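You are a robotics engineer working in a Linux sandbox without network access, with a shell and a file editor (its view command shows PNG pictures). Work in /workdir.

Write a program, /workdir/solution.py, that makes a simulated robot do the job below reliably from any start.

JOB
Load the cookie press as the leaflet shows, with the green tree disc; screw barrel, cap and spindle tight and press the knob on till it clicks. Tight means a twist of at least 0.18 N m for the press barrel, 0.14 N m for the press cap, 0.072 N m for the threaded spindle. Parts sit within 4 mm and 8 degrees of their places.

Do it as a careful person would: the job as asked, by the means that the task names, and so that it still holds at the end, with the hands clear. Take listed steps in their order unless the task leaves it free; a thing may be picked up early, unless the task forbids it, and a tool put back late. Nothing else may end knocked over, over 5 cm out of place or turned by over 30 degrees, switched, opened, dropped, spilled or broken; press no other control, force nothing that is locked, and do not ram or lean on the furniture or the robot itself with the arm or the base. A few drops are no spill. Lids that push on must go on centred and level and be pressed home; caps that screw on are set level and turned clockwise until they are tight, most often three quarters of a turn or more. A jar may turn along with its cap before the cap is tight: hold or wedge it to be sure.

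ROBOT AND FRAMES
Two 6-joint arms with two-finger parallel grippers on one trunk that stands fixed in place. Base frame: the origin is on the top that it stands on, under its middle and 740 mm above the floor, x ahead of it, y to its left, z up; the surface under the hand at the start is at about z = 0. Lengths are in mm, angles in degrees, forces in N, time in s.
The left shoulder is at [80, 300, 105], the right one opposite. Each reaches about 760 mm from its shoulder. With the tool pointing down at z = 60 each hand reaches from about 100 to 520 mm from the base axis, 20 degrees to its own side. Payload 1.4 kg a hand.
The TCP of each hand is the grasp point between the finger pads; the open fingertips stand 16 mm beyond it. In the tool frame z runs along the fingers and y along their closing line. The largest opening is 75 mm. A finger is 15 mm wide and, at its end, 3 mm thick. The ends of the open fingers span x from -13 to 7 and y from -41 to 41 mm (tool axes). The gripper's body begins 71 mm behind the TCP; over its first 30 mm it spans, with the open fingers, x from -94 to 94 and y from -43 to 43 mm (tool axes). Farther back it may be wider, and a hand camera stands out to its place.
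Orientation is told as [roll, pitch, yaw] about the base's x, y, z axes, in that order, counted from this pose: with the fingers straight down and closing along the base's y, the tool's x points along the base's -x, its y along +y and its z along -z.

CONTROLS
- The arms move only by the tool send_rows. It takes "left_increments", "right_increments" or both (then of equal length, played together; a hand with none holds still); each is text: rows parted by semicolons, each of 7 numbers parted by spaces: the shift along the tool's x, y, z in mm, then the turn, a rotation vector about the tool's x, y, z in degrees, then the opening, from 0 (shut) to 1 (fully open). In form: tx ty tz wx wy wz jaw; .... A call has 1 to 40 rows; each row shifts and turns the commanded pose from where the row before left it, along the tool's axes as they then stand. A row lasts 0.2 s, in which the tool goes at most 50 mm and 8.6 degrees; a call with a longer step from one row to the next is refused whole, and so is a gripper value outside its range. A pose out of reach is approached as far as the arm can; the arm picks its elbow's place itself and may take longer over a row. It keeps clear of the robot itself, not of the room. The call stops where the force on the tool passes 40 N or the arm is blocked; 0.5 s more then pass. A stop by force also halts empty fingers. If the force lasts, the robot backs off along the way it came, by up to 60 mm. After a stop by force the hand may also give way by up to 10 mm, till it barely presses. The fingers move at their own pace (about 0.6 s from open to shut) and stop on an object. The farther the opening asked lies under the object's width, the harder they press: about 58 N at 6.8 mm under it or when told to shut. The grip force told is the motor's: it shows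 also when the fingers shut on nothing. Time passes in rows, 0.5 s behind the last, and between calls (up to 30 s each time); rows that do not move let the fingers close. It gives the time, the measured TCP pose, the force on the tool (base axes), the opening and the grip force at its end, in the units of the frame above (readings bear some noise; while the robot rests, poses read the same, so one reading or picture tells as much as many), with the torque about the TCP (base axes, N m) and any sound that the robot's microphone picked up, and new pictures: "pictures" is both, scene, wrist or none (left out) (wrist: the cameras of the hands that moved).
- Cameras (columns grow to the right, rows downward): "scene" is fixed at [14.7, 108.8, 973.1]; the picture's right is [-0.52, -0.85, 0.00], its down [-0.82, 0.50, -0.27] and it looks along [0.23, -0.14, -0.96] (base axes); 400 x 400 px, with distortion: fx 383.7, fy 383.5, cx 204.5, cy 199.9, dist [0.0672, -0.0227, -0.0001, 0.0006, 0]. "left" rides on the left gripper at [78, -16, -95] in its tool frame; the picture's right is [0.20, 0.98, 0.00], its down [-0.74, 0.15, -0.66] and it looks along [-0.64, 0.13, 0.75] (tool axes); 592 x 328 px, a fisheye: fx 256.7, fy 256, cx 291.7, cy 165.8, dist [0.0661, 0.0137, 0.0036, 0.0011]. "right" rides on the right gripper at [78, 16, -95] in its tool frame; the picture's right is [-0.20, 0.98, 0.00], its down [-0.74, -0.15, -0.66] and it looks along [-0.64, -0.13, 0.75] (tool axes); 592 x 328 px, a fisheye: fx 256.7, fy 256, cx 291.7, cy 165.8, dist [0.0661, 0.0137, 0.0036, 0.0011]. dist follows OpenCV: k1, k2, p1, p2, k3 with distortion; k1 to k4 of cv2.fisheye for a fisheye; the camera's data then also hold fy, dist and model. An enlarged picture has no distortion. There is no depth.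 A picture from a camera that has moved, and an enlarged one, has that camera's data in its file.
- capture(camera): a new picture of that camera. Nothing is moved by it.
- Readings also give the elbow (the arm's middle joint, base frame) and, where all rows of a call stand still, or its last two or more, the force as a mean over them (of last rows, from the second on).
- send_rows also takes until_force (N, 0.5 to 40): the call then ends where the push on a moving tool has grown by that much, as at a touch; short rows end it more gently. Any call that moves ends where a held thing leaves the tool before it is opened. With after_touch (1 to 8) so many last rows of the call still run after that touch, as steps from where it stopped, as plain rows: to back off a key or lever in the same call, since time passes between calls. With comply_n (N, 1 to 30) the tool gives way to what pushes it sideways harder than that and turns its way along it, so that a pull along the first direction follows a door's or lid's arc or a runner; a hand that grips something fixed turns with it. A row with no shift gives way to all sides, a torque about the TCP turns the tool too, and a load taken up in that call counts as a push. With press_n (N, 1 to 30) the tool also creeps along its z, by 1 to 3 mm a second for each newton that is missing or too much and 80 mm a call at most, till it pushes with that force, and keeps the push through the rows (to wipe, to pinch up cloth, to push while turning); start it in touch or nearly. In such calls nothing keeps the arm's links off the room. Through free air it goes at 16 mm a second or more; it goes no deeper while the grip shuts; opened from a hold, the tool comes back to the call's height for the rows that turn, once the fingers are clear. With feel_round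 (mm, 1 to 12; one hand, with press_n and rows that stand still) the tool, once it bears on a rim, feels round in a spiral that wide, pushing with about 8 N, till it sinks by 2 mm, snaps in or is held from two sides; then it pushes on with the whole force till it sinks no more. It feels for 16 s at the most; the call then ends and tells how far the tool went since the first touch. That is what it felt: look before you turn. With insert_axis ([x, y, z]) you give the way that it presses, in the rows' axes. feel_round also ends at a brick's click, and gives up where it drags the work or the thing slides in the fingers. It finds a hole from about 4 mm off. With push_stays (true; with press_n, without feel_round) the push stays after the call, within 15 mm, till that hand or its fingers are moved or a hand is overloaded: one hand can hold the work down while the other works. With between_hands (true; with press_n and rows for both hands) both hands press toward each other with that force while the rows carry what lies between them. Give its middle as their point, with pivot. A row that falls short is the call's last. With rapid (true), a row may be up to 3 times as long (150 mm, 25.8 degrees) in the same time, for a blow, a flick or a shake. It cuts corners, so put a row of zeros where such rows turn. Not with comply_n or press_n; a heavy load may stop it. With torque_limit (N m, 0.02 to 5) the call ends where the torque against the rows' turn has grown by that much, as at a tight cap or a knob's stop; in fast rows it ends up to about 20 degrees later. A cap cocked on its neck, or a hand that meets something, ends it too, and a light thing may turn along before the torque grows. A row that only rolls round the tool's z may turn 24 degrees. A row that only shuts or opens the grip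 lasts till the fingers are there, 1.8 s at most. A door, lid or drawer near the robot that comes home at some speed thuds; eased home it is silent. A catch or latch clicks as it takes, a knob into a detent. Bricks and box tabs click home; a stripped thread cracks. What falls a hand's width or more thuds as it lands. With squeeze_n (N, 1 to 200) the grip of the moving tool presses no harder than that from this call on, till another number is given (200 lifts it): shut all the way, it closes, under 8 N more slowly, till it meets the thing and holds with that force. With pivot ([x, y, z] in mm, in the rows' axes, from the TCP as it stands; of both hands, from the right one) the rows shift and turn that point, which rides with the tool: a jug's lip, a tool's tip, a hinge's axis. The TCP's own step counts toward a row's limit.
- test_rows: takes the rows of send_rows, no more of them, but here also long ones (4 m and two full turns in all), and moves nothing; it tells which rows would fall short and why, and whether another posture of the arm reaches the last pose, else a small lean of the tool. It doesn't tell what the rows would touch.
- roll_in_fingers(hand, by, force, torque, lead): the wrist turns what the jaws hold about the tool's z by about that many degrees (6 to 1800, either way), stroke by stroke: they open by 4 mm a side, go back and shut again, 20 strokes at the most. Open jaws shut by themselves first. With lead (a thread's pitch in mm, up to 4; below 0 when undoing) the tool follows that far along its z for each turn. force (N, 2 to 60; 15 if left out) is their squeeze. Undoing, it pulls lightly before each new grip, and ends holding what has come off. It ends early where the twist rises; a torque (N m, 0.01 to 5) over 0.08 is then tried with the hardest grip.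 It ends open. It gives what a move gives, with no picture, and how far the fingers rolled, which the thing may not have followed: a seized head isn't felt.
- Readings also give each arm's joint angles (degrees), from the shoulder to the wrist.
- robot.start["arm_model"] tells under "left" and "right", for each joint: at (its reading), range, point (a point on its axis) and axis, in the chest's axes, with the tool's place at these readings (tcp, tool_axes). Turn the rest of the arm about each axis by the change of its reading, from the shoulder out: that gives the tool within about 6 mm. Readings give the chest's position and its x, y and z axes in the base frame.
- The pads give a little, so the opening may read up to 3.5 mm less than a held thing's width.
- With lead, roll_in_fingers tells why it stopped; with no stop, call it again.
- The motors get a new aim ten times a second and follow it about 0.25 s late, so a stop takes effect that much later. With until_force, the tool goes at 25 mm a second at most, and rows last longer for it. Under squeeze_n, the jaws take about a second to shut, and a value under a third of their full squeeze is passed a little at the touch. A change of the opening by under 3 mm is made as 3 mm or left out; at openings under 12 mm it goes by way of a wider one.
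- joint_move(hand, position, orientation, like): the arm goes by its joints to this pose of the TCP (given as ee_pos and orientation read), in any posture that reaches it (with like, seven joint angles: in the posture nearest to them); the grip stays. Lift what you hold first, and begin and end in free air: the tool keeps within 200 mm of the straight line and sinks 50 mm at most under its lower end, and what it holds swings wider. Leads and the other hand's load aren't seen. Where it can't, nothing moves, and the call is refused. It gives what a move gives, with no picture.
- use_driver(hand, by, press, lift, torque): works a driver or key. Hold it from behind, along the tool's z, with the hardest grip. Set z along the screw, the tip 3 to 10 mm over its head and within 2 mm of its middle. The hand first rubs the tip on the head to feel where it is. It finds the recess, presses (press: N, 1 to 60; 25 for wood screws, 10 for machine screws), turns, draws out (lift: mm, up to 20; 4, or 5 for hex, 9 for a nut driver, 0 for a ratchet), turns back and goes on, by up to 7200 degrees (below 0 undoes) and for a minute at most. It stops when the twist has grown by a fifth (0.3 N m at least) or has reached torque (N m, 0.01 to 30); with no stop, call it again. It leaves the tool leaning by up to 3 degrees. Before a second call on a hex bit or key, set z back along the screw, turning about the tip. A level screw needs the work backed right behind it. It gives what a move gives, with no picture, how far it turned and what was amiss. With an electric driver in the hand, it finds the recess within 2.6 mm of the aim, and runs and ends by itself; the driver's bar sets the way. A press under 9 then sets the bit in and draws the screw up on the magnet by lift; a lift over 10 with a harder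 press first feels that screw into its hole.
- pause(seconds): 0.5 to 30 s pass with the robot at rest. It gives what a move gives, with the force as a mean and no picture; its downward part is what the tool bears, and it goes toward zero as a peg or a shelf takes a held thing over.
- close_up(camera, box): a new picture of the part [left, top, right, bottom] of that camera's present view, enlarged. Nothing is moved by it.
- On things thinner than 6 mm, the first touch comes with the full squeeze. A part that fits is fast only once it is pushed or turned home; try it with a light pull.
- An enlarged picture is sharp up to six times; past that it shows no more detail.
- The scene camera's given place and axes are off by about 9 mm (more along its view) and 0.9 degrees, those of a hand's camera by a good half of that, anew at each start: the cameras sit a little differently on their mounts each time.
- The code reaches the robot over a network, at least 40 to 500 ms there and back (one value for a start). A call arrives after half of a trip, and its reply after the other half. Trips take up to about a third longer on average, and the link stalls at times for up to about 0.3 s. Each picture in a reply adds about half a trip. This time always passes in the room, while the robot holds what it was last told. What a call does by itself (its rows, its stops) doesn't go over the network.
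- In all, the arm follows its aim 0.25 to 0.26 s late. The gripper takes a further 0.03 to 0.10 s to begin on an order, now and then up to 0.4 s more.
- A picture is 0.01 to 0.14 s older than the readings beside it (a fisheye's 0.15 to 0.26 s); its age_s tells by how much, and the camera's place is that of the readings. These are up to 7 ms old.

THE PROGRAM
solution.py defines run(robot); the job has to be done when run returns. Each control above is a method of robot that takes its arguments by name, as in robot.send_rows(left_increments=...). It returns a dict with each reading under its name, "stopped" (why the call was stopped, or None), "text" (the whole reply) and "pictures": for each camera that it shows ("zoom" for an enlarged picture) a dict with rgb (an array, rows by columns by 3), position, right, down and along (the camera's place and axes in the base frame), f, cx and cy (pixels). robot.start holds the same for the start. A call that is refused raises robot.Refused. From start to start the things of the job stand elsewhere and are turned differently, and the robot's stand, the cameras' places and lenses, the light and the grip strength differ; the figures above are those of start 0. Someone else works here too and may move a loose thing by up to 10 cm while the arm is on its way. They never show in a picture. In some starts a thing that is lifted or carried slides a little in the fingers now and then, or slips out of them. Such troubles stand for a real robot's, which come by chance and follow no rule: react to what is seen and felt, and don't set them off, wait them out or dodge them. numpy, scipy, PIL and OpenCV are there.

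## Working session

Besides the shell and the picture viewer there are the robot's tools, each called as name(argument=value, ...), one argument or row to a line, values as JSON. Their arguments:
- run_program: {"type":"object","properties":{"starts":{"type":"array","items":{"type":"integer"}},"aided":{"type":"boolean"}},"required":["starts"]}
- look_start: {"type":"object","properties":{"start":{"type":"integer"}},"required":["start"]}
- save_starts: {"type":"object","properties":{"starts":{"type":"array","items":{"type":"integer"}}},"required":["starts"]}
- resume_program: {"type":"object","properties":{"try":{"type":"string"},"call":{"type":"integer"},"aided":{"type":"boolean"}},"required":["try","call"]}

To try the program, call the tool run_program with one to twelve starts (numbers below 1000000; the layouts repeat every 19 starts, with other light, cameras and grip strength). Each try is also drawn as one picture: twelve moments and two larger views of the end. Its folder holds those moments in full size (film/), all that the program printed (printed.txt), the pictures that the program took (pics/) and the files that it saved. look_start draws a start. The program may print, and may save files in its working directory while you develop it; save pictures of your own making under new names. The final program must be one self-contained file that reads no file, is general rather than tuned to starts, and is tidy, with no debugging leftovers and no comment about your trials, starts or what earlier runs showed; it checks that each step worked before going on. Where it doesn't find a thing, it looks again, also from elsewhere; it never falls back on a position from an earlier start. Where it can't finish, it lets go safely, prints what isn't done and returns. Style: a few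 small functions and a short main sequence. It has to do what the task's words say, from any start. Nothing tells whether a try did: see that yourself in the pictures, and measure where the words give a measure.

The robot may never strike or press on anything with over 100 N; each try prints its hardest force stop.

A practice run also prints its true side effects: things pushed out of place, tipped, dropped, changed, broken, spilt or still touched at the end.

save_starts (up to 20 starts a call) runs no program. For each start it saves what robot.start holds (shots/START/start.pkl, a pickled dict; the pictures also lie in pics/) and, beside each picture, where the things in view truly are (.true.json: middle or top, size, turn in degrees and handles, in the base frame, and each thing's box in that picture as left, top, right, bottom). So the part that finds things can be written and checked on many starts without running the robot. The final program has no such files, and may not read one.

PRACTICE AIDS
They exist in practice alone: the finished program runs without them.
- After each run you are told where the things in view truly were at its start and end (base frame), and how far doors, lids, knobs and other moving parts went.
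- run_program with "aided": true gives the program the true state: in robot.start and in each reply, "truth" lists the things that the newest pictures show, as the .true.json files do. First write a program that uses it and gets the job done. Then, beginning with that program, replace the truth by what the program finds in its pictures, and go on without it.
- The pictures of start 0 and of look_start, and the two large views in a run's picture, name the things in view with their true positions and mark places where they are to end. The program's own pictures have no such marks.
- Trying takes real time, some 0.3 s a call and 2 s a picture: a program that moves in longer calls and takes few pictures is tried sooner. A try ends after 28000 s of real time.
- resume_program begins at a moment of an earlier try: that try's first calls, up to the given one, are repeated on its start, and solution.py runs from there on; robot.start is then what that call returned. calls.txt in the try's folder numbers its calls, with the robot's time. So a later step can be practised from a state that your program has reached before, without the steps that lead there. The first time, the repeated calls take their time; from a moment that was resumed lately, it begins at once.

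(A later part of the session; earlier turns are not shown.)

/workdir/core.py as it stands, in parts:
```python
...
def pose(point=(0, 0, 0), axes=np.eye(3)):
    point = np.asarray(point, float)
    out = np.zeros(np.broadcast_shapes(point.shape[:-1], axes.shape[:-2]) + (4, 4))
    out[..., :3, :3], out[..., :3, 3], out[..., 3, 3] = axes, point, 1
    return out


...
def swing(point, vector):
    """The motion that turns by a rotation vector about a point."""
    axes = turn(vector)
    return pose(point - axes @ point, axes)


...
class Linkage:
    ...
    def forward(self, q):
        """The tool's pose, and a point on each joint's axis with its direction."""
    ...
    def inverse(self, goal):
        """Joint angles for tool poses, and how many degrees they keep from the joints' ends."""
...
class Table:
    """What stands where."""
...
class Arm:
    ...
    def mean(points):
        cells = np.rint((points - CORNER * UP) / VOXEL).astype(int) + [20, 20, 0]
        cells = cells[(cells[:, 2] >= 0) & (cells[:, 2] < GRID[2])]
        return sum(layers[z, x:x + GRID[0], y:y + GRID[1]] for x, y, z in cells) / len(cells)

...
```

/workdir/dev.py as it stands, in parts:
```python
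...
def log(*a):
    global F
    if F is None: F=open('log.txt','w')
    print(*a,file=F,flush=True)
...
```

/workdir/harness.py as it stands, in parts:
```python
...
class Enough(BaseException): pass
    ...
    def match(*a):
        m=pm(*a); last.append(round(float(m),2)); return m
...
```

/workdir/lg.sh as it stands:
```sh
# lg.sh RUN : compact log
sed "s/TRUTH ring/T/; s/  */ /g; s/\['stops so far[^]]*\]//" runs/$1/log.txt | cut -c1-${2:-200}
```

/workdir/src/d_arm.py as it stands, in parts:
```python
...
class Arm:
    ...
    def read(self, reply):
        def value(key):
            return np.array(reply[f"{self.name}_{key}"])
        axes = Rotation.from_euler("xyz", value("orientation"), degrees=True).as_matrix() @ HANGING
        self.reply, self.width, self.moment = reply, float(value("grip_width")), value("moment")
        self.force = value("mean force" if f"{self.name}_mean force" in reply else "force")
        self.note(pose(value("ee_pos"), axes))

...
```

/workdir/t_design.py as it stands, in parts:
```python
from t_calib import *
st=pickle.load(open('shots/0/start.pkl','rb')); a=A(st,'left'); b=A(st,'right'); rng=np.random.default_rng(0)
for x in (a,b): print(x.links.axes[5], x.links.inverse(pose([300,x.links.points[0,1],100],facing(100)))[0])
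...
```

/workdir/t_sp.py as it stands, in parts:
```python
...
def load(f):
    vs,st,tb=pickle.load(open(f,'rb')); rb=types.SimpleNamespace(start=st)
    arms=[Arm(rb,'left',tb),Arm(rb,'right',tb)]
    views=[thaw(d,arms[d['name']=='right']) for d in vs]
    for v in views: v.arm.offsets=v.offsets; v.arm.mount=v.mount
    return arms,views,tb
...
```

```bash
cd /workdir; sh lg.sh 035_start71 190 | grep -v "^ #" | sed -n '/BARREL/,$p' | head -60
```

```text
>> assemble 64 BARREL cpu 56
<< vantages right score 13.6
<< vantages left score 18.9
 fit f066_017_barrel find_near [0.24, 0.37] at [260. 142. 33.2] moved [14.3 2.7 5.5] tilt 90.5 by 3.7 | T [265. 186. 32.] t90 y10
<< rim_edge 21.8 0.21
<< rim_edge 21 0.35
<< tell_ends axis [ 0.18 -0.98 0.01] | T [265. 186. 32.] t90 y10
<< stance left score 5.4 pitch 70 aside False
<< stance left score 15.0 pitch -115 aside True
 fit f069_018_barrel find_near [0.37, 0.37] at [241.8 243.5 33.9] moved [ 0.8 -1.8 0.8] tilt 90.4 by 0.8 | T [265. 186. 32.] t90 y10
 fit f076_019_barrel measure_load [0.36, 0.36] at [241.8 244.4 83.4] moved [ 0.3 -0.5 0.9] tilt 88.2 by 2.3 | T [264. 186. 83.] t90 y10
<< take left w 46.4 | T [264. 186. 83.] t90 y10
>> lay_aside 76 barrel
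** MOVED barrel 79 [312.0, 52.0, 65.0] [312.0, 52.0, 32.0] 91
<< stance left score 7.4 pitch -65 aside False
 fit f088_020_barrel find_near [0.41, 0.41] at [269.9 19. 25.5] moved [ 5.9 -5. -1.2] tilt 91.6 by 2.9 | T [318. 48. 23.] t90 y134
 fit f093_021_barrel measure_load [0.4, 0.4] at [269.1 16.7 74.8] moved [-1.5 -2.8 0. ] tilt 91.6 by 0.3 | T [318. 47. 72.] t90 y134
<< take left w 46.4 | T [318. 47. 72.] t90 y134
>> put_in 93 barrel left
<< astray [ 2. 26.2 2.9] | T [-2. 4. 96.] t2 y158
<< vantages right score 11.7
<< watcher right dist 249 slant 55 ease 24 side 2
 fit f098_022_ring find_press [0.2, 0.23] at [201.2 62.9 -1. ] moved [ 1.7 -1.6 -0.3] tilt 0.4 by 0.4 | T [214. 57. 11.] t0 y-101
 fit f099_023_ring register [0.33, 0.32] at [200.9 59.1 2.1] moved [-0.4 -4. 3.1] tilt 1.0 by 1.0 | T [214. 57. 11.] t0 y-101
 fit f099_024_barrel measure_load [0.3, 0.32] at [199.8 64.4 46.9] moved [-0.1 0.1 0.1] tilt 2.5 by 0.2 | T [-2. 3. 96.] t2 y158
 fit f099_025_barrel register [0.44, 0.42] at [199.1 60.1 45.5] moved [-0.7 -4.4 -1.5] tilt 2.4 by 0.2 | T [-2. 3. 96.] t2 y158
 fit f099_026_ring find_press [0.3, 0.31] at [200.9 63.6 3.1] moved [-0.4 0.7 3.9] tilt 0.5 by 0.5 | T [214. 57. 11.] t0 y-101
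<< look (True, True) est [-1.2 0.7 43.8] drift [ 0.9 8.8 -1.7] | T [-2. 3. 96.] t2 y158
<< astray [ 1.4 16.8 2.5] | T [-2. 3. 96.] t2 y158
 fit f104_027_ring register [0.37, 0.37] at [201.7 66.1 1.7] moved [ 0.8 2.4 -1.5] tilt 0.3 by 0.3 | T [214. 57. 11.] t0 y-101
 fit f104_028_barrel measure_load [0.37, 0.37] at [201.5 67. 28.4] moved [0.2 0.1 0.3] tilt 2.0 by 0.3 | T [ 0. 6. 78.] t3 y158
 fit f104_029_barrel register [0.4, 0.41] at [201.9 66.5 28.8] moved [ 0.1 -0.5 0.4] tilt 2.0 by 0.3 | T [ 0. 6. 78.] t3 y158
 fit f104_030_ring find_press [0.31, 0.31] at [200.5 63.7 3. ] moved [-0.5 0.1 3.3] tilt 0.3 by 0.3 | T [214. 57. 11.] t0 y-101
<< look (True, True) est [ 0.9 3.3 25.4] drift [-0.2 6.6 -0.7] | T [ 0. 6. 78.] t3 y158
<< astray [ 3.4 -1.6 2. ] | T [ 0. 6. 78.] t3 y158
 fit f109_031_ring register [0.39, 0.39] at [200.6 64.5 2.6] moved [ 0. 0.8 -0.3] tilt 0.3 by 0.3 | T [214. 57. 11.] t0 y-101
 fit f109_032_barrel measure_load [0.35, 0.35] at [199.8 66.9 32.1] moved [-0.5 0.1 -0.3] tilt 0.6 by 0.6 | T [-2. 4. 82.] t2 y158
 fit f109_033_barrel register [0.4, 0.42] at [199.7 66.5 32.3] moved [-0.3 -0.4 0.3] tilt 0.7 by 0.2 | T [-2. 4. 82.] t2 y158
 fit f109_034_ring find_press [0.32, 0.32] at [200.9 63.9 2.9] moved [0.4 0.1 2.8] tilt 0.4 by 0.4 | T [214. 57. 11.] t0 y-101
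<< look (True, True) est [-1.3 3. 29.2] drift [-0.2 6.3 -0.6] | T [-2. 4. 82.] t2 y158
<< astray [3.3 2.2 0.6] | T [-2. 4. 82.] t2 y158
 fit f114_035_ring register [0.36, 0.36] at [200.6 64.2 2.8] moved [-0.4 0.4 -0.1] tilt 0.4 by 0.4 | T [214. 57. 11.] t0 y-101
 fit f114_036_barrel measure_load [0.37, 0.37] at [202.2 70.5 30.5] moved [ 0.5 -0.2 0.2] tilt 1.8 by 0.7 | T [-1. 8. 80.] t3 y158
 fit f114_037_barrel register [0.39, 0.39] at [202.3 69.6 31.3] moved [-0.2 -0.9 0.7] tilt 2.1 by 0.4 | T [-1. 8. 80.] t3 y158
 fit f114_038_ring find_press [0.31, 0.31] at [200.6 63.7 2.9] moved [-0.4 -0.1 2.4] tilt 0.4 by 0.4 | T [214. 57. 11.] t0 y-101
<< look (True, True) est [ 1.5 6.8 27.6] drift [ 0. 6.7 -1.4] | T [-1. 8. 80.] t3 y158
<< astray [6.9 0.6 1.8] | T [-1. 8. 80.] t3 y158
 fit f119_039_ring register [0.36, 0.36] at [200.9 64.8 2. ] moved [ 0.3 1.1 -0.9] tilt 0.4 by 0.4 | T [214. 57. 11.] t0 y-101
 fit f119_040_barrel measure_load [0.36, 0.36] at [201.8 75.5 28.9] moved [-0.6 0.2 -0.2] tilt 2.0 by 0.8 | T [-1. 11. 79.] t3 y158
 fit f119_041_barrel register [0.39, 0.39] at [202.1 75.6 28.6] moved [-0.1 0.2 -0.3] tilt 2.1 by 0.5 | T [-1. 11. 79.] t3 y158
 fit f119_042_ring find_press [0.3, 0.31] at [200.7 63.9 2.9] moved [0.1 0.2 2. ] tilt 0.3 by 0.3 | T [214. 57. 11.] t0 y-101
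<< look (True, True) est [ 1. 11.7 26. ] drift [-0.6 5.6 -0.3] | T [-1. 11. 79.] t3 y158
<< astray [11.7 -1. 2. ] | T [-1. 11. 79.] t3 y158
 fit f124_043_ring register [0.37, 0.37] at [200.3 63.8 2.9] moved [-0.5 -0.1 0.1] tilt 0.3 by 0.3 | T [214. 57. 11.] t0 y-101
 fit f124_044_barrel measure_load [0.34, 0.34] at [199.8 68.4 30.8] moved [ 0.1 -0.1 0.1] tilt 1.6 by 0.2 | T [-4. 5. 81.] t3 y158
 fit f124_045_barrel register [0.4, 0.39] at [199.9 68.2 31. ] moved [-0.1 -0.2 0.1] tilt 1.8 by 0.2 | T [-4. 5. 81.] t3 y158
 fit f124_046_ring find_press [0.32, 0.32] at [201. 63.9 2.8] moved [0.2 0. 1.6] tilt 0.3 by 0.3 | T [214. 57. 11.] t0 y-101
<< look (True, True) est [-1.3 4.5 28.1] drift [-0.3 5.9 -0.3] | T [-4. 5. 81.] t3 y158
<< astray [4.7 1.1 1.6] | T [-4. 5. 81.] t3 y158
 fit f129_047_ring register [0.36, 0.35] at [200.7 64.2 2.8] moved [-0.3 0.3 -0. ] tilt 0.4 by 0.4 | T [214. 57. 11.] t0 y-101
```

```bash
cd /workdir; sh lg.sh 035_start69 190 | grep -v "^ #" | sed -n '/BARREL/,$p' | head -90
```

```text
>> assemble 66 BARREL cpu 54
<< vantages left score 19.0
<< vantages left score -7.3
 fit f068_015_barrel find_near FAILED [0.11, 0.24] at [327. 96. 28.8] moved [0. 0. 0.] tilt 90.0 by 0.0 | T [272. 120. 32.] t90 y90
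 fit f068_016_barrel find_near FAILED [0.12, 0.13] at [324.1 114. 28.8] moved [0. 0. 0.] tilt 90.0 by 0.0 | T [272. 120. 32.] t90 y90
 fit f068_017_barrel find_near FAILED [0.11, 0.23] at [323.9 105. 13.3] moved [0. 0. 0.] tilt 72.7 by 0.0 | T [272. 120. 32.] t90 y90
 fit f068_018_barrel find_near FAILED [0.13, 0.23] at [323.6 87.1 13.3] moved [0. 0. 0.] tilt 72.8 by 0.0 | T [272. 120. 32.] t90 y90
 fit f068_019_barrel find_near FAILED [0.19, 0.21] at [323.5 78.1 28.8] moved [0. 0. 0.] tilt 90.0 by 0.0 | T [272. 120. 32.] t90 y90
 fit f068_020_barrel find_near FAILED [0.11, 0.35] at [323.7 87.1 44.4] moved [0. 0. 0.] tilt 107.2 by 0.0 | T [272. 120. 32.] t90 y90
 fit f068_021_barrel find_near FAILED [0.11, 0.27] at [323.9 105.1 44.4] moved [0. 0. 0.] tilt 107.2 by 0.0 | T [272. 120. 32.] t90 y90
!! barrel: the barrel is not where it should be
>> withdraw 68 left
>> withdraw 69 right
>> search 69 barrel
<< find cross disc 0.15
<< find star disc 0.18
<< find knob 0.19
<< find cap 0.19
<< find dough 0.27
<< find barrel 0.28
<< find piston 0.21
<< find spindle 0.28
<< chart ring [222. -38. 12.] t0 disc [222. -38. 12.] t0 cross disc [188. 119. 22.] t2 star disc [200. 243. 22.] t1 knob [ 227. -242. 16.] t0 cap [ 341. -100. 14.] t8 dough [342. 179. 45.] t
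<< vantages right score -13.4
<< vantages right score 15.2
 fit f106_022_barrel find_near [0.34, 0.37] at [323.8 117.2 31.9] moved [-2.3 -0.7 2.6] tilt 89.2 by 0.6 | T [272. 120. 32.] t90 y90
<< rim_edge 21.8 0.18
<< rim_edge 21 0.36
<< tell_ends axis [ 1. -0.01 -0.01] | T [272. 120. 32.] t90 y90
<< stance right score 8.6 pitch 70 aside False
<< stance right score 8.6 pitch 70 aside False
 fit f109_023_barrel find_near [0.33, 0.32] at [218.7 117.2 33.4] moved [-0.1 -1.3 0.1] tilt 90.8 by 0.1 | T [272. 120. 32.] t90 y90
 fit f115_024_barrel measure_load [0.34, 0.33] at [218.4 118.7 84. ] moved [-0.2 2.4 -1.8] tilt 92.3 by 1.8 | T [270. 123. 82.] t90 y91
<< take right w 46.1 | T [270. 123. 82.] t90 y91
>> put_in 115 barrel right
<< astray [ 2. 25.7 0.8] | T [ 1. 2. 95.] t2 y122
<< vantages left score 11.5
<< watcher left dist 250 slant 55 ease 23 side 0
 fit f118_025_ring find_press [0.3, 0.3] at [218. -38.9 1. ] moved [-4.1 -1.4 0.4] tilt 0.4 by 0.4 | T [220. -37. 11.] t0 y-99
 fit f119_026_ring register [0.33, 0.33] at [220.3 -39.4 0.6] moved [ 2.4 -0.3 -0.4] tilt 0.6 by 0.6 | T [220. -37. 11.] t0 y-99
 fit f119_027_barrel measure_load [0.36, 0.36] at [221.4 -37.3 43.7] moved [ 0.2 1.1 -0.2] tilt 0.6 by 0.7 | T [ 1. 2. 95.] t2 y122
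 fit f119_028_barrel register [0.43, 0.43] at [220.3 -34.8 45.5] moved [-1.2 2.7 1.8] tilt 0.8 by 0.3 | T [ 1. 2. 95.] t2 y122
 fit f119_029_ring find_press [0.33, 0.32] at [218.2 -39.2 0.9] moved [ 0.3 -0.2 0.2] tilt 0.4 by 0.4 | T [220. -37. 11.] t0 y-99
<< look (True, True) est [ 3.1 2.1 42.8] drift [-1.5 -2.5 -1.4] | T [ 1. 2. 95.] t2 y122
<< astray [ 3.7 15.8 0.6] | T [ 1. 2. 95.] t2 y122
 fit f124_030_ring register [0.35, 0.35] at [219.1 -41.4 -0.4] moved [ 0.8 -2. -1.3] tilt 0.4 by 0.4 | T [220. -37. 11.] t0 y-99
 fit f124_031_barrel measure_load [0.39, 0.39] at [218.4 -40.7 27.7] moved [-0.5 -0. -0.1] tilt 0.4 by 0.4 | T [-1. -1. 80.] t2 y121
 fit f124_032_barrel register [0.41, 0.42] at [218.4 -40.4 28.2] moved [-0.6 1.2 0.5] tilt 1.5 by 1.1 | T [-1. -1. 80.] t2 y121
 fit f124_033_ring find_press [0.39, 0.39] at [218. -39.3 1.1] moved [-0.2 0. 0.4] tilt 0.8 by 0.8 | T [220. -37. 11.] t0 y-99
<< look (True, True) est [ 0.2 -1.3 26.5] drift [-2.4 -0.7 -0.7] | T [-1. -1. 80.] t2 y121
<< astray [ 1.3 -0.5 0.4] | T [-1. -1. 80.] t2 y121
 fit f129_034_ring register [0.36, 0.36] at [218.2 -39.5 0.7] moved [ 0. -0.2 -0.4] tilt 0.6 by 0.6 | T [220. -37. 11.] t0 y-99
 fit f129_035_barrel measure_load [0.42, 0.42] at [217.7 -38.2 29.4] moved [-0.4 -0.3 0.2] tilt 0.2 by 0.4 | T [-2. 1. 82.] t2 y122
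 fit f129_036_barrel register [0.42, 0.42] at [217.7 -37.7 29.7] moved [-0.2 0.4 0.3] tilt 0.1 by 0.3 | T [-2. 1. 82.] t2 y122
 fit f129_037_ring find_press [0.39, 0.4] at [217.8 -39.3 1.2] moved [-0.3 0.1 0.5] tilt 0.7 by 0.7 | T [220. -37. 11.] t0 y-99
<< look (True, True) est [-0.4 1.1 28.2] drift [-2.6 -1. -0.5] | T [-2. 1. 82.] t2 y122
<< astray [1.2 1.2 0.2] | T [-2. 1. 82.] t2 y122
 fit f134_038_ring register [0.34, 0.34] at [218.4 -40.6 -0. ] moved [ 0.4 -1.4 -1.3] tilt 0.3 by 0.3 | T [220. -37. 11.] t0 y-99
 fit f134_039_barrel measure_load [0.41, 0.41] at [218.8 -40.1 27.5] moved [ 0.8 -0.2 0.2] tilt 0.5 by 0.6 | T [-1. -1. 80.] t2 y122
 fit f134_040_barrel register [0.41, 0.41] at [218.6 -39.6 28. ] moved [-0.3 0.5 0.4] tilt 0.6 by 0.2 | T [-1. -1. 80.] t2 y122
 fit f134_041_ring find_press [0.39, 0.39] at [217.9 -39.1 1.1] moved [-0.1 0.1 0.2] tilt 0.7 by 0.7 | T [220. -37. 11.] t0 y-99
<< look (True, True) est [ 0.7 -0.9 26.4] drift [-2.9 -0. 0.2] | T [-1. -1. 80.] t2 y122
<< astray [ 1.1 -0.6 0.5] | T [-1. -1. 80.] t2 y122
 fit f139_042_ring register [0.37, 0.37] at [218.1 -39.3 1. ] moved [ 0.1 -0.1 -0.1] tilt 0.3 by 0.3 | T [220. -37. 11.] t0 y-99
 fit f139_043_barrel measure_load [0.4, 0.4] at [217.2 -40.4 27.6] moved [-0.8 0.3 -0.2] tilt 0.7 by 0.6 | T [-2. -1. 80.] t2 y122
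 fit f139_044_barrel register [0.42, 0.42] at [217.1 -40. 27.8] moved [-0.3 0.4 0.2] tilt 0.5 by 0.3 | T [-2. -1. 80.] t2 y122
 fit f139_045_ring find_press [0.4, 0.39] at [217.8 -39.4 1.3] moved [-0.2 -0.1 0.4] tilt 0.7 by 0.7 | T [220. -37. 11.] t0 y-99
<< look (True, True) est [-0.9 -1.1 26.3] drift [-3. -0.3 0.2] | T [-2. -1. 80.] t2 y122
<< astray [ 1.4 -0.7 0.7] | T [-2. -1. 80.] t2 y122
 fit f144_046_ring register [0.35, 0.35] at [218.1 -39.5 1.3] moved [ 0.1 -0.1 -0. ] tilt 0.2 by 0.2 | T [220. -37. 11.] t0 y-99
 fit f144_047_barrel measure_load [0.41, 0.41] at [219.1 -39.6 29.3] moved [-0.2 -0.3 0.1] tilt 0.4 by 0.3 | T [-1. 0. 81.] t2 y122
 fit f144_048_barrel register [0.41, 0.41] at [218.9 -39. 29.8] moved [-0.3 0.7 0.5] tilt 0.5 by 0.1 | T [-1. 0. 81.] t2 y122
 fit f144_049_ring find_press [0.39, 0.39] at [217.7 -39.1 1.4] moved [-0.2 0.2 0.4] tilt 0.9 by 0.9 | T [220. -37. 11.] t0 y-99
<< look (True, True) est [ 1. -0.4 28. ] drift [-3. -0.9 -0.3] | T [-1. 0. 81.] t2 y122
<< astray [1.1 1. 0.4] | T [-1. 0. 81.] t2 y122
<< astray [ 1.1 28. 0.4] | T [-1. 0. 81.] t2 y122
 fit f147_050_ring register [0.32, 0.32] at [220.5 -38.3 1. ] moved [ 2.6 0.9 -0.4] tilt 0.3 by 0.3 | T [222. -36. 11.] t0 y-100
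 fit f147_051_barrel measure_load [0.3, 0.32] at [219.8 -39.4 20.4] moved [-1.2 -0. -0.5] tilt 0.6 by 2.1 | T [ 1. -1. 74.] t3 y120
 fit f147_052_barrel register [0.3, 0.38] at [221.3 -40.8 21.5] moved [-0.6 -1.9 1.1] tilt 2.0 by 2.4 | T [ 1. -1. 74.] t3 y120
 fit f147_053_ring find_press [0.33, 0.34] at [215.9 -37.4 0.9] moved [-1.9 1.9 -0.2] tilt 1.4 by 1.4 | T [222. -36. 11.] t0 y-100
<< look (True, True) est [ 3.4 -2.1 19.5] drift [-7.1 -0.2 -0.7] | T [ 1. -1. 74.] t3 y120
<< astray [3.9 2.1 0.6] | T [ 1. -1. 74.] t3 y120
 fit f150_054_ring register [0.33, 0.35] at [215.9 -38.4 0.3] moved [-0.1 -0.9 -0.6] tilt 2.2 by 2.2 | T [222. -36. 11.] t0 y-100
 fit f150_055_barrel measure_load [0.33, 0.33] at [216.1 -40.4 29.5] moved [-0.4 0.1 -0.1] tilt 2.0 by 0.7 | T [-1. -2. 82.] t3 y121
 fit f150_056_barrel register [0.33, 0.41] at [216.7 -39.8 29.6] moved [-1.7 0.1 0.1] tilt 0.6 by 2.6 | T [-1. -2. 82.] t3 y121
 fit f150_057_ring find_press [0.36, 0.36] at [214.8 -37.3 2.2] moved [-1.4 0.3 1.2] tilt 1.4 by 1.4 | T [222. -36. 11.] t0 y-100
<< look (True, True) est [ 0.9 -3.5 27.3] drift [-8. -0.3 -0.1] | T [-1. -2. 82.] t3 y121
<< astray [3.6 5.3 2. ] | T [-1. -2. 82.] t3 y121
 fit f152_058_ring register [0.34, 0.34] at [215. -38.5 0.6] moved [ 0.1 -1.5 -1.6] tilt 1.7 by 1.7 | T [222. -36. 11.] t0 y-100
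 fit f152_059_barrel measure_load [0.34, 0.34] at [215.2 -40.6 30.1] moved [-0.1 -0.2 0.2] tilt 2.9 by 0.9 | T [-1. -2. 82.] t3 y121
```

```bash
cd /workdir; sh lg.sh 035_start69 210 | sed -n '/BARREL/,$p' | grep -v "^ fit\|^<< astray" | tail -n +100 | tail -75
```

```text
 #291 809.4 r n26 [204.4, -30.4, 102.5] [15.7, -75.5, 4.5] F [-2.1, 5.1, -1.2] [-0.02, -0.04, -0.06] w 46.1 49.7 
 #292 815.2 r n26 [203.0, -30.3, 101.5] [14.1, -75.3, 6.0] F [-1.8, 1.6, -2.7] [0.0, 0.0, -0.06] w 46.1 49.7 
<< look (True, True) est [-2.4 -1.3 26.5] drift [-11.5 1.6 2.4] | T [-7. 2. 82.] t7 y122
 #295 819.1 r n3 [202.8, -30.4, 99.6] [15.1, -76.6, 5.3] F [-0.22, -0.27, 2.28] [-0.03, 0.12, 0.07] w 46.1 49.4 
 #296 824.9 r n26 [204.4, -30.4, 103.8] [18.2, -76.7, 2.1] F [-1.6, 4.2, 0.2] [0.0, 0.0, 0.0] w 46.1 49.9 
 #297 830.7 r n26 [205.0, -28.9, 102.8] [18.4, -76.6, 2.0] F [1.0, -2.9, -3.0] [0.08, -0.01, 0.03] w 46.1 49.9 
<< look (True, True) est [ 1.7 0.1 27.6] drift [-11.8 -6.2 -3. ] | T [-5. 4. 84.] t8 y122
 #300 834.7 r n3 [203.2, -30.1, 100.3] [20.1, -76.8, 0.6] F [-0.35, 3.11, 0.3] [-0.06, 0.07, 0.06] w 46.1 49.5 
 #301 840.5 r n26 [204.0, -28.7, 104.7] [23.0, -76.8, -2.5] F [-0.4, 5.4, -0.8] [0.03, 0.01, 0.05] w 46.1 49.7 
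 #302 846.3 r n26 [204.3, -30.8, 102.5] [21.8, -76.9, -1.5] F [-1.3, 4.3, -1.7] [0.02, -0.03, -0.1] w 46.1 49.5 
<< look (True, True) est [ 1.3 -1. 26.8] drift [-13.3 -3.4 -0.8] | T [-6. 2. 83.] t9 y122
 #305 849.4 r n3 [202.2, -30.9, 100.5] [19.2, -77.7, 1.2] F [-0.29, -0.07, 2.03] [-0.04, 0.04, 0.07] w 46.1 49.0 
 #306 855.1 r n26 [203.7, -30.6, 103.4] [23.1, -77.8, -2.6] F [-0.5, 4.7, -1.0] [-0.03, 0.02, -0.06] w 46.1 49.8 
 #307 860.9 r n26 [201.5, -29.1, 101.4] [20.7, -77.6, 0.1] F [1.5, -2.9, 0.7] [-0.01, 0.06, 0.06] w 46.1 49.6 
<< look (True, True) est [-1.4 9.6 27.2] drift [-12.6 -8.1 2.6] | T [-7. 3. 82.] t9 y122
 #310 865.8 r n9 [202.7, -30.5, 90.3] [20.6, -77.9, -0.5] F [-1.22, -1.67, 4.19] [-0.18, 0.06, 0.1] w 46.1 49.7 
<< look (True, True) est [-0.5 9.4 15.9] drift [-12.6 -11.8 0.7] | T [-6. -1. 72.] t10 y122
 #313 869.6 r n6 [203.5, -30.4, 103.8] [21.9, -77.9, -1.7] F [0.82, 0.59, -5.29] [0.06, -0.07, -0.06] w 46.1 49.0 
<< look (True, True) est [-1.4 8.4 25.8] drift [-12.8 -12.2 0.6] | T [-6. -1. 85.] t10 y122
<< look (True, True) est [-1.2 8.5 26. ] drift [-12.9 -12.1 0.7] | T [-6. -1. 85.] t10 y122
 #318 875.1 r n4 [206.1, -38.7, 104.5] [19.1, -76.9, 1.7] F [-0.47, 4.18, -1.25] [0.14, -0.01, -0.05] w 46.1 49.8 
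 #319 881.0 r n26 [206.2, -38.4, 105.8] [19.6, -76.8, 1.0] F [-1.9, 5.1, -1.0] [-0.02, 0.0, -0.03] w 46.1 49.6 
 #320 886.8 r n26 [206.2, -37.9, 104.7] [18.2, -76.8, 2.6] F [-0.5, 4.7, -0.8] [-0.05, -0.03, -0.03] w 46.1 49.6 
<< look (True, True) est [ 3.2 -11.3 28.3] drift [-10.5 -4.1 -4.1] | T [-4. -8. 86.] t8 y123
 #323 890.9 r n5 [206.2, -24.8, 103.5] [15.0, -74.2, 5.6] F [0.35, -4.7, -2.28] [0.02, -0.04, -0.03] w 46.1 49.3 
 #324 896.7 r n26 [206.6, -25.4, 104.1] [14.0, -74.1, 6.6] F [-1.8, 4.6, -0.5] [-0.03, -0.05, -0.07] w 46.1 49.8 
 #325 902.5 r n26 [206.1, -25.3, 103.6] [14.0, -74.2, 6.7] F [-0.9, 0.9, -1.9] [-0.01, 0.0, -0.02] w 46.1 49.7 
<< look (True, True) est [ 1.1 2.5 27.5] drift [-11.5 -4. -2.9] | T [-5. 5. 84.] t6 y123
 #328 906.3 r n3 [203.7, -27.1, 102.1] [13.7, -74.1, 7.3] F [0.62, 5.0, -0.77] [0.01, 0.04, 0.06] w 46.1 50.0 
 #329 912.0 r n26 [204.4, -27.2, 103.2] [12.2, -74.4, 8.3] F [-1.2, 4.0, -0.4] [-0.02, -0.03, -0.06] w 46.1 49.1 
 #330 917.9 r n26 [203.4, -25.7, 102.8] [12.5, -74.3, 8.5] F [-0.1, 2.3, 0.3] [-0.07, 0.04, 0.04] w 46.1 49.6 
<< look (True, True) est [-1.5 5.4 29.9] drift [-12. -1.1 0.5] | T [-7. 4. 83.] t6 y123
 #333 921.2 r n4 [209.0, -23.8, 100.6] [2.7, -69.9, 17.2] F [0.68, -4.67, -2.16] [0.04, -0.03, -0.03] w 46.1 50.3 
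 #334 927.0 r n26 [208.3, -25.2, 99.8] [2.1, -69.7, 18.0] F [0.6, -1.1, 0.1] [-0.05, 0.04, 0.03] w 46.1 49.2 
 #335 932.8 r n26 [209.3, -26.7, 99.6] [1.7, -69.8, 18.2] F [-1.4, 2.9, 0.6] [-0.03, 0.04, -0.02] w 46.1 49.7 
<< look (True, True) est [-0.4 0.1 26.2] drift [-12.4 0.3 1.6] | T [-2. 2. 80.] t4 y122
 #338 937.3 r n8 [210.1, -25.8, 90.4] [3.7, -70.4, 16.1] F [-1.61, -1.5, 5.21] [-0.07, 0.18, 0.09] w 46.1 49.4 
<< look (True, True) est [ 0.2 -0.2 13.6] drift [-12.6 -4.5 -1.4] | T [-3. 3. 71.] t4 y122
 #341 945.0 l n24 [194.2, 445.5, 279.5] [-0.3, -34.8, 50.1] F [0.72, 0.21, -2.56] [0.04, -0.1, -0.08] w 75.0 0.0 
 #342 946.6 r n4 [210.2, -25.3, 88.7] [3.0, -70.4, 16.6] F [0.54, -4.29, -0.02] [0.11, -0.02, -0.01] w 57.1 0.2 
 #343 948.4 r n6 [183.3, -34.7, 100.1] [3.2, -69.8, 16.3] F [1.88, 0.92, -3.77] [0.05, 0.03, 0.09] w 57.0 0.1 
<< vantages right score 17.4
 #344 953.5 r n15 [183.4, -67.6, 146.6] [2.8, -21.9, 57.5] F [-2.08, -2.9, -2.66] [0.05, -0.09, -0.11] w 75.0 0.1 
<< best_turner right pitch 12 span 150
 #346 958.4 r n16 [215.9, -36.3, 157.6] [-0.7, -14.2, 133.1] F [-3.21, -3.24, -2.75] [-0.02, -0.09, -0.08] w 75.0 0.0 
 #348 961.4 r n7 [213.6, -32.3, 122.4] [-0.5, -14.3, 133.0] F [0.59, -1.08, 2.16] [-0.07, 0.0, 0.07] w 61.0 0.1 
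 #349 962.8 r n3 {'squeeze_n': 200} [214.1, -32.6, 122.2] [-0.5, -14.3, 132.9] F [-0.18, -1.19, 3.02] [-0.07, 0.01, 0.02] w 46.4 50.1 
 #350 964.2 r n4 [213.1, -33.9, 118.1] [0.1, -14.2, 132.8] F [-0.2, -1.3, 23.1] [-0.21, 0.13, 0.11] w 46.4 50.1 
 #351 965.6 r n4 [211.8, -34.1, 117.8] [0.8, -14.0, 109.3] F [1.8, 0.8, 23.8] [-0.18, 0.29, 0.1] w 46.4 49.7 
 #352 967.1 r n4 [211.8, -33.5, 116.7] [1.6, -13.6, 83.7] F [-1.1, -1.9, 23.0] [0.05, 0.14, 0.09] w 46.4 50.0 
 #353 968.4 r n4 [211.4, -33.7, 114.2] [2.3, -13.0, 59.1] F [-1.1, 0.0, 25.4] [-0.09, -0.07, 0.09] w 46.2 49.9 
 #354 969.8 r n4 [211.2, -32.6, 113.6] [2.5, -11.8, 34.2] F [-3.4, -1.4, 26.4] [-0.16, -0.43, 0.09] w 46.2 49.2 
 #355 971.0 r n4 [211.7, -30.2, 117.4] [3.2, -12.5, 24.2] F [-1.8, -1.6, 12.9] [-0.25, -0.13, -0.1] w 46.1 48.3 stopped in row 4 (right hand): the force on the tool passed its limit at 40 N (the readings are fr
!! barrel: the right arm was stopped (stopped in row 4 (right hand): the force on the tool passed its limit at 40 N (the readings are from after the stop); the commanded pose is now the measured one)
>> withdraw 355 left
>> withdraw 355 right
 #356 972.8 r n6 [211.7, -30.1, 117.5] [3.3, -12.5, 24.7] F [-1.79, -1.33, 14.12] [-0.22, -0.16, -0.1] w 46.1 48.3 
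 #357 974.4 r n4 [210.8, -31.8, 112.7] [2.7, -11.8, 25.3] F [-0.86, -0.42, 3.99] [-0.02, 0.03, -0.05] w 57.9 0.0 
 #358 976.2 r n6 [205.3, -34.7, 140.8] [2.7, -11.7, 25.7] F [1.15, 0.39, -2.71] [0.06, -0.04, 0.06] w 57.9 0.0 
<< vantages right score 18.8
 #359 979.4 r n7 [181.1, -69.7, 137.0] [2.5, -19.3, 47.4] F [2.54, 3.0, 2.64] [-0.06, 0.0, -0.08] w 75.0 0.1 
 #360 985.2 r n26 [180.2, -67.4, 139.0] [2.6, -19.9, 46.7] F [1.4, 1.2, -0.2] [-0.03, 0.04, 0.03] w 75.0 0.2 
 #361 991.0 r n26 [181.9, -66.1, 142.2] [2.8, -20.6, 46.3] F [-0.8, -1.9, -2.4] [0.01, -0.03, -0.01] w 75.0 0.2 
<< best_turner right pitch 12 span 150
 #363 996.2 r n18 [216.7, -36.0, 156.7] [-0.4, -14.1, 133.6] F [-3.29, -3.8, -3.27] [0.04, -0.08, -0.1] w 75.0 0.0 
 #365 999.1 r n8 [213.1, -33.4, 119.1] [0.0, -14.1, 133.4] F [2.01, 1.56, 2.3] [-0.07, -0.06, 0.04] w 61.0 0.1 
 #366 1000.5 r n3 {'squeeze_n': 200} [213.6, -33.2, 119.0] [-0.1, -14.2, 133.4] F [1.79, 2.2, 3.9] [-0.16, 0.03, 0.06] w 46.4 49.5 
 #367 1001.8 r n4 [213.5, -33.6, 115.5] [0.4, -14.1, 133.2] F [-1.2, -0.6, 23.0] [-0.07, -0.05, 0.06] w 46.4 49.9 
 #368 1003.2 r n4 [212.5, -34.5, 115.3] [1.1, -13.9, 109.8] F [1.7, 0.5, 22.3] [-0.14, 0.28, 0.13] w 46.4 49.8 
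 #369 1004.6 r n4 [211.5, -34.6, 112.8] [1.9, -13.3, 84.6] F [0.3, 0.7, 24.6] [-0.09, 0.16, 0.11] w 46.4 50.4 
 #370 1006.1 r n4 [211.1, -34.0, 111.2] [2.2, -12.7, 59.8] F [-2.5, -0.6, 24.4] [-0.07, -0.1, 0.09] w 46.2 49.8 
 #371 1007.4 r n4 [211.0, -32.9, 110.6] [2.5, -11.2, 34.7] F [-4.0, -1.3, 26.1] [0.02, -0.39, 0.14] w 46.2 49.0 
 #372 1008.8 r n4 [211.2, -29.9, 113.9] [3.2, -11.8, 25.3] F [-0.7, -0.5, 15.2] [-0.08, -0.23, -0.12] w 46.1 48.6 stopped in row 4 (right hand): the force on the tool passed its limit at 40 N (the readings are 
!! barrel: the right arm was stopped (stopped in row 4 (right hand): the force on the tool passed its limit at 40 N (the readings are from after the stop); the commanded pose is now the measured one)
END 372 1008.8 cpu 228
```

```bash
cd /workdir; cat off.py | head -60; grep -n "at_barrel" -r runs/035_start69 -l | head -2; ls runs/035_start69/*.pkl | grep at_
```

```text
"""offline helpers"""
from dev import *
import glob, json, types
from mont import mont, scatter
def tru(s): return truth({'truth':json.load(open(f'/workdir/shots/{s%19}/pics/000_scene.true.json'))['things']})
def survey(s):
    f=glob.glob(f'/workdir/runs/00[678]_start{s}/survey.pkl')[0]
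    vs,st=pickle.load(open(f,'rb')); rb=types.SimpleNamespace(start=st)
    tb=Table(); arms=[Arm(rb,'left',tb),Arm(rb,'right',tb)]
    return arms,[thaw(d,arms[d['name']=='right']) for d in vs]
def calibrated(s):
    vs,st=pickle.load(open(f'/workdir/cal/{s}.pkl','rb')); rb=types.SimpleNamespace(start=st)
    tb=Table(); arms=[Arm(rb,'left',tb),Arm(rb,'right',tb)]; views=[thaw(d,arms[d['name']=='right']) for d in vs]
    for v in views: v.arm.offsets=v.offsets; v.arm.mount=v.mount
    return arms,views
import os
def ref_table(s,tb):
    P,G=pickle.load(open(f'/workdir/ref/{s}.pkl','rb')); T=tru(s)
    for n in P: tb.parts[n]=Part(n,frame=P[n])
    t=T['leaflet']; R=turn((t['yaw']+90)*UP); foot=np.array(t['centre'])*[1,1,0]-96*R[:,0]
    Rl=R@turn(25*Y); tb.leaflet=(G@pose(foot+Rl@[40,0,146],Rl),np.array([40,210,150]))
    for k in (-62,62): tb.fixtures.append(pillar('disc2',carry(G,(T['disc']['centre']+k*turn(T['disc']['yaw']*UP)@X)*[1,1,0]),24,24))
    return G
def setup(robot):
    s=int(os.getcwd().split('start')[-1]); robot=Spy(robot)
    vs,st=pickle.load(open(f'/workdir/cal/{s}.pkl','rb')); tb=Table(); now=robot.start; robot.start=st
    arms=[Arm(robot,'left',tb),Arm(robot,'right',tb)]; robot.start=now
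    for d in vs: a=arms[d['name']=='right']; a.offsets=d['offsets']; a.mount=d['mount']
    for a in arms: a.read(now); a.order=a.reading; a.goal=a.q
    ref_table(s,tb); watch(robot); return robot,arms,tb

def watch(robot):
    """log every single-view fit with an overlay"""
    plain=core.fit; count=[0]
    def fit(parts,views,*a,**k):
        f0=parts[0].frame.copy(); c0=parts[0].middle; m=plain(parts,views,*a,**k); p=parts[0]
        if len(views)<=2:
            count[0]+=1; name=f'f{robot.n:03d}_{count[0]:02d}_{p.name}'
            cv2.imwrite(name+'.jpg',draw(views[-1],parts,others=k.get('others',a[3] if len(a)>3 else ())),[1,90])
            log('  fit',name,round(m,2),'at',np.round(p.at(0),1),'moved',np.round(p.middle-c0,1),'tilt',round(angle(p.axis,UP),1),'by',round(angle(p.axis,f0[:3,2]),1))
        return m
    core.fit=fit
def rel(robot,*names):
    T=robot.truth; r=np.array(T['ring']['centre'])
    log('  TRUTH ring',r,T['ring']['yaw'],T['ring']['tilt'],*[f"{n} {np.array(T[n]['centre'])-r*[1,1,0]} yaw {T[n]['yaw']} tilt {T[n]['tilt']}" for n in names])

def mark(robot,arms,tb,name,**extra):
    """checkpoint for resume_program"""
    keep=[(a.robot,a.reply,a.lens) for a in arms]
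    for a in arms: a.robot=None; a.reply=None
    pickle.dump((arms,tb,robot.n,robot.truth,extra),open(f'{name}.pkl','wb'))
    for a,k in zip(arms,keep): a.robot,a.reply,a.lens=k
    log('MARK',name,robot.n); print('MARK',name,robot.n)
def resume(robot,path):
    robot=Spy(robot); arms,tb,robot.n,robot.truth,extra=pickle.load(open(f'/workdir/runs/{path}.pkl','rb'))
    for a in arms: a.robot=robot
    watch(robot); return robot,arms,tb
def trace():
    plain=Arm.send
    def send(a,postures,**k):
runs/035_start69/at_barrel.pkl
runs/035_start69/at_disc.pkl
```

```bash
cd /workdir; cat > t_lead.py <<'E'
from off import *
import re,sys
st=pickle.load(open('shots/0/start.pkl','rb')); rb=types.SimpleNamespace(start=st); tb=Table(); arms={n[0]:Arm(rb,n,tb) for n in ('left','right')}
def parse(l):
    m=re.match(r' #(\d+) \S+ ([lr]) n(\d+) (\{[^}]*\} )?\[([^\]]*)\] \[([^\]]*)\] F \[([^\]]*)\] \[([^\]]*)\]',re.sub(' +',' ',l))
    if not m: return None
    f=lambda s:np.array(s.split(','),float)
    return m.group(2),int(m.group(3)),pose(f(m.group(5)),Rotation.from_euler('xyz',f(m.group(6)),degrees=True).as_matrix()@HANGING),f(m.group(7)),f(m.group(8))
allv=[]
for f in sorted(sum([glob.glob(f'runs/{r}/log.txt') for r in sys.argv[1:]],[])):
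    L=open(f).read().split('\n'); out=[]
    for i,l in enumerate(L):
        if "squeeze_n': 200" in l and i+3<len(L):
            seq=[]
            for l2 in L[i+1:i+12]:
                p=parse(l2)
                if not p or p[1]!=4 : break
                seq.append(p)
            seq=[s for s in seq]
            if len(seq)<4: continue
            a=arms[seq[0][0]]; q=np.array([a.links.inverse(s[2])[0] for s in seq]); row=[]
            for k in range(1,len(seq)):
                if abs(q[k,5]-q[k-1,5])<5: continue
                # direction at the end of the piece, from an ideal turn about the vertical
                T=seq[k][2]; T2=swing(T[:3,3],-3*UP)@T; d=a.links.inverse(T2)[0]-q[k]
                lead=FRICTION*np.sign(d)*(np.abs(d)>0.015)
                tool,pts,ax=a.links.forward(q[k]); J=np.c_[np.cross(ax,tool[:3,3]-pts)/1000,ax]
                W=np.linalg.solve(J,STIFFNESS*np.radians(lead))
                row.append((seq[k][3][2],-W[2],T[2,3]-seq[0][2][2,3])); allv.append(row[-1])
            out.append(' '.join(f'{a:.0f}/{b:+.0f}/{c:.0f}' for a,b,c in row))
    print(f); [print('   ',o) for o in out[:int(os.environ.get('N',3))]]
allv=np.array(allv); print(allv.shape,np.corrcoef(allv[:,:2].T)[0,1],allv.mean(0),allv.std(0),np.sort(allv[:,0])[-10:])
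E
OMP_NUM_THREADS=1 python t_lead.py 035_start69 '033_start*' | head -70
```

```text
runs/033_start47/log.txt
    23/+5/-0 23/+0/-2 29/-5/-4 30/-5/-4 29/-5/-5 28/-5/-5
    23/+5/-2 24/+0/-3 25/-4/-5 29/-4/-6 28/-4/-6 32/-4/-7
    24/+5/-4 25/+0/-5 29/-4/-6 28/-4/-6 30/-4/-6 31/-4/-7
runs/033_start48/log.txt
    24/+5/-2 24/+5/-3 25/-0/-4 31/-5/-5 31/-5/-5 26/-5/-5
    25/+5/-3 24/+4/-4 28/+4/-5 28/-5/-5 29/-4/-6 30/-4/-6
    24/+4/-3 29/+4/-4 28/-0/-4 26/-4/-4 32/-4/-5 28/-4/-5
runs/033_start50/log.txt
    20/+5/-1 24/+5/-4 25/+4/-6 25/+4/-7 24/+4/-7 23/+4/-7
    22/+5/-3 23/+4/-5 24/+4/-7 24/+4/-8 25/-5/-8 23/-4/-8
    22/+4/-2 22/+4/-5 22/+4/-7 22/+4/-8 22/-0/-8 23/-4/-9
runs/033_start51/log.txt
    24/-5/-1 25/-5/-2 24/-5/-4 27/-5/-6 29/-5/-6 32/-5/-6
    25/-5/-1 25/-5/-2 24/-5/-4 27/-5/-7 27/-5/-7 26/-5/-8
    24/-5/-2 26/-4/-3 24/-5/-4 26/-5/-6 28/-5/-7 27/-5/-7
runs/033_start53/log.txt
    25/+5/0 24/+5/-2 26/+4/-3 24/+4/-4 26/+4/-5 27/+4/-5
    24/+5/-1 24/+4/-4 23/+4/-5 27/+4/-6 27/+4/-6 29/-0/-7
    25/+5/-1 27/+4/-2 23/+4/-3 32/+4/-4 29/-1/-4 29/-5/-5
runs/033_start55/log.txt
    25/+5/-2 23/+4/-4 25/+4/-6 23/+4/-9 22/+4/-10 23/-0/-11
    23/+4/-2 24/+4/-4 23/+4/-7 22/+4/-9 23/+4/-10 22/+4/-9
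    22/+4/-2 22/+4/-5 25/+4/-7 26/+4/-8 26/+4/-9 24/-0/-9
runs/033_start56/log.txt
    26/+5/-2 27/+5/-3 28/-0/-3 29/-4/-4 27/-4/-4 26/-4/-6
    26/+4/-2 23/+4/-2 26/+0/-3 30/-4/-4 32/-4/-5 28/-4/-6
    24/+5/-1 27/+4/-3 30/-0/-4 28/-4/-4 30/-4/-4 30/-4/-4
runs/033_start57/log.txt
    27/+5/-3 27/+5/-3 26/+4/-4 29/-0/-4 29/-4/-5 31/-4/-5
    25/+5/-2 26/+4/-4 26/+4/-4 26/-5/-5 32/-4/-6 27/-4/-6
    25/+5/-2 26/+4/-4 24/+4/-4 27/-0/-6 24/-4/-7 26/-4/-7
runs/033_start58/log.txt
    26/+5/-2 28/+5/-2 27/-5/-3 28/-5/-4 30/-5/-4 30/-5/-4
    23/+5/-2 25/+5/-4 28/-5/-5 28/-5/-5 25/-5/-7 27/-4/-8
    25/+5/-2 28/+0/-3 25/-5/-5 25/-5/-6 28/-5/-6 32/-4/-7
runs/033_start60/log.txt
    23/+5/-2 26/+4/-4 25/-4/-6 27/-4/-7 28/-4/-7 29/-4/-7
    23/+5/-2 26/+4/-5 23/+0/-6 25/-4/-8 25/-4/-8 23/-4/-8
    22/+4/-3 26/+4/-5 23/-4/-6 26/-4/-8 24/-4/-8 25/-4/-9
runs/033_start62/log.txt
    24/+5/-2 23/+5/-3 26/+4/-5 23/-0/-8 22/-4/-9 21/-4/-9
    22/+5/-2 25/+4/-4 26/-5/-5 28/-4/-6 25/-4/-8 26/-4/-9
    25/+4/-2 25/+4/-3 26/-0/-4 24/-4/-6 24/-4/-9 24/-4/-9
runs/033_start63/log.txt
    25/+5/-1 26/+0/-3 24/-5/-4 28/-5/-5 31/-5/-6 29/-5/-6
    24/+5/-2 26/+5/-4 24/-4/-5 31/-4/-6 26/-4/-6 27/-4/-8
    27/+4/-3 26/+5/-3 24/-4/-5 29/-4/-6 28/-4/-7 28/-4/-9
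runs/035_start69/log.txt
    24/+5/-0 23/+5/-1 25/+4/-4 26/+4/-4 13/+4/-1
    22/+5/-0 25/+4/-3 24/+4/-4 26/+4/-5 15/+4/-2
(1301, 3) 0.06887918988122846 [21.66 -1.71 -3.59] [3.47 6.39 2.26] [31.5 31.6 31.8 31.9 32.  32.1 32.1 32.2 32.5 33.5]
```

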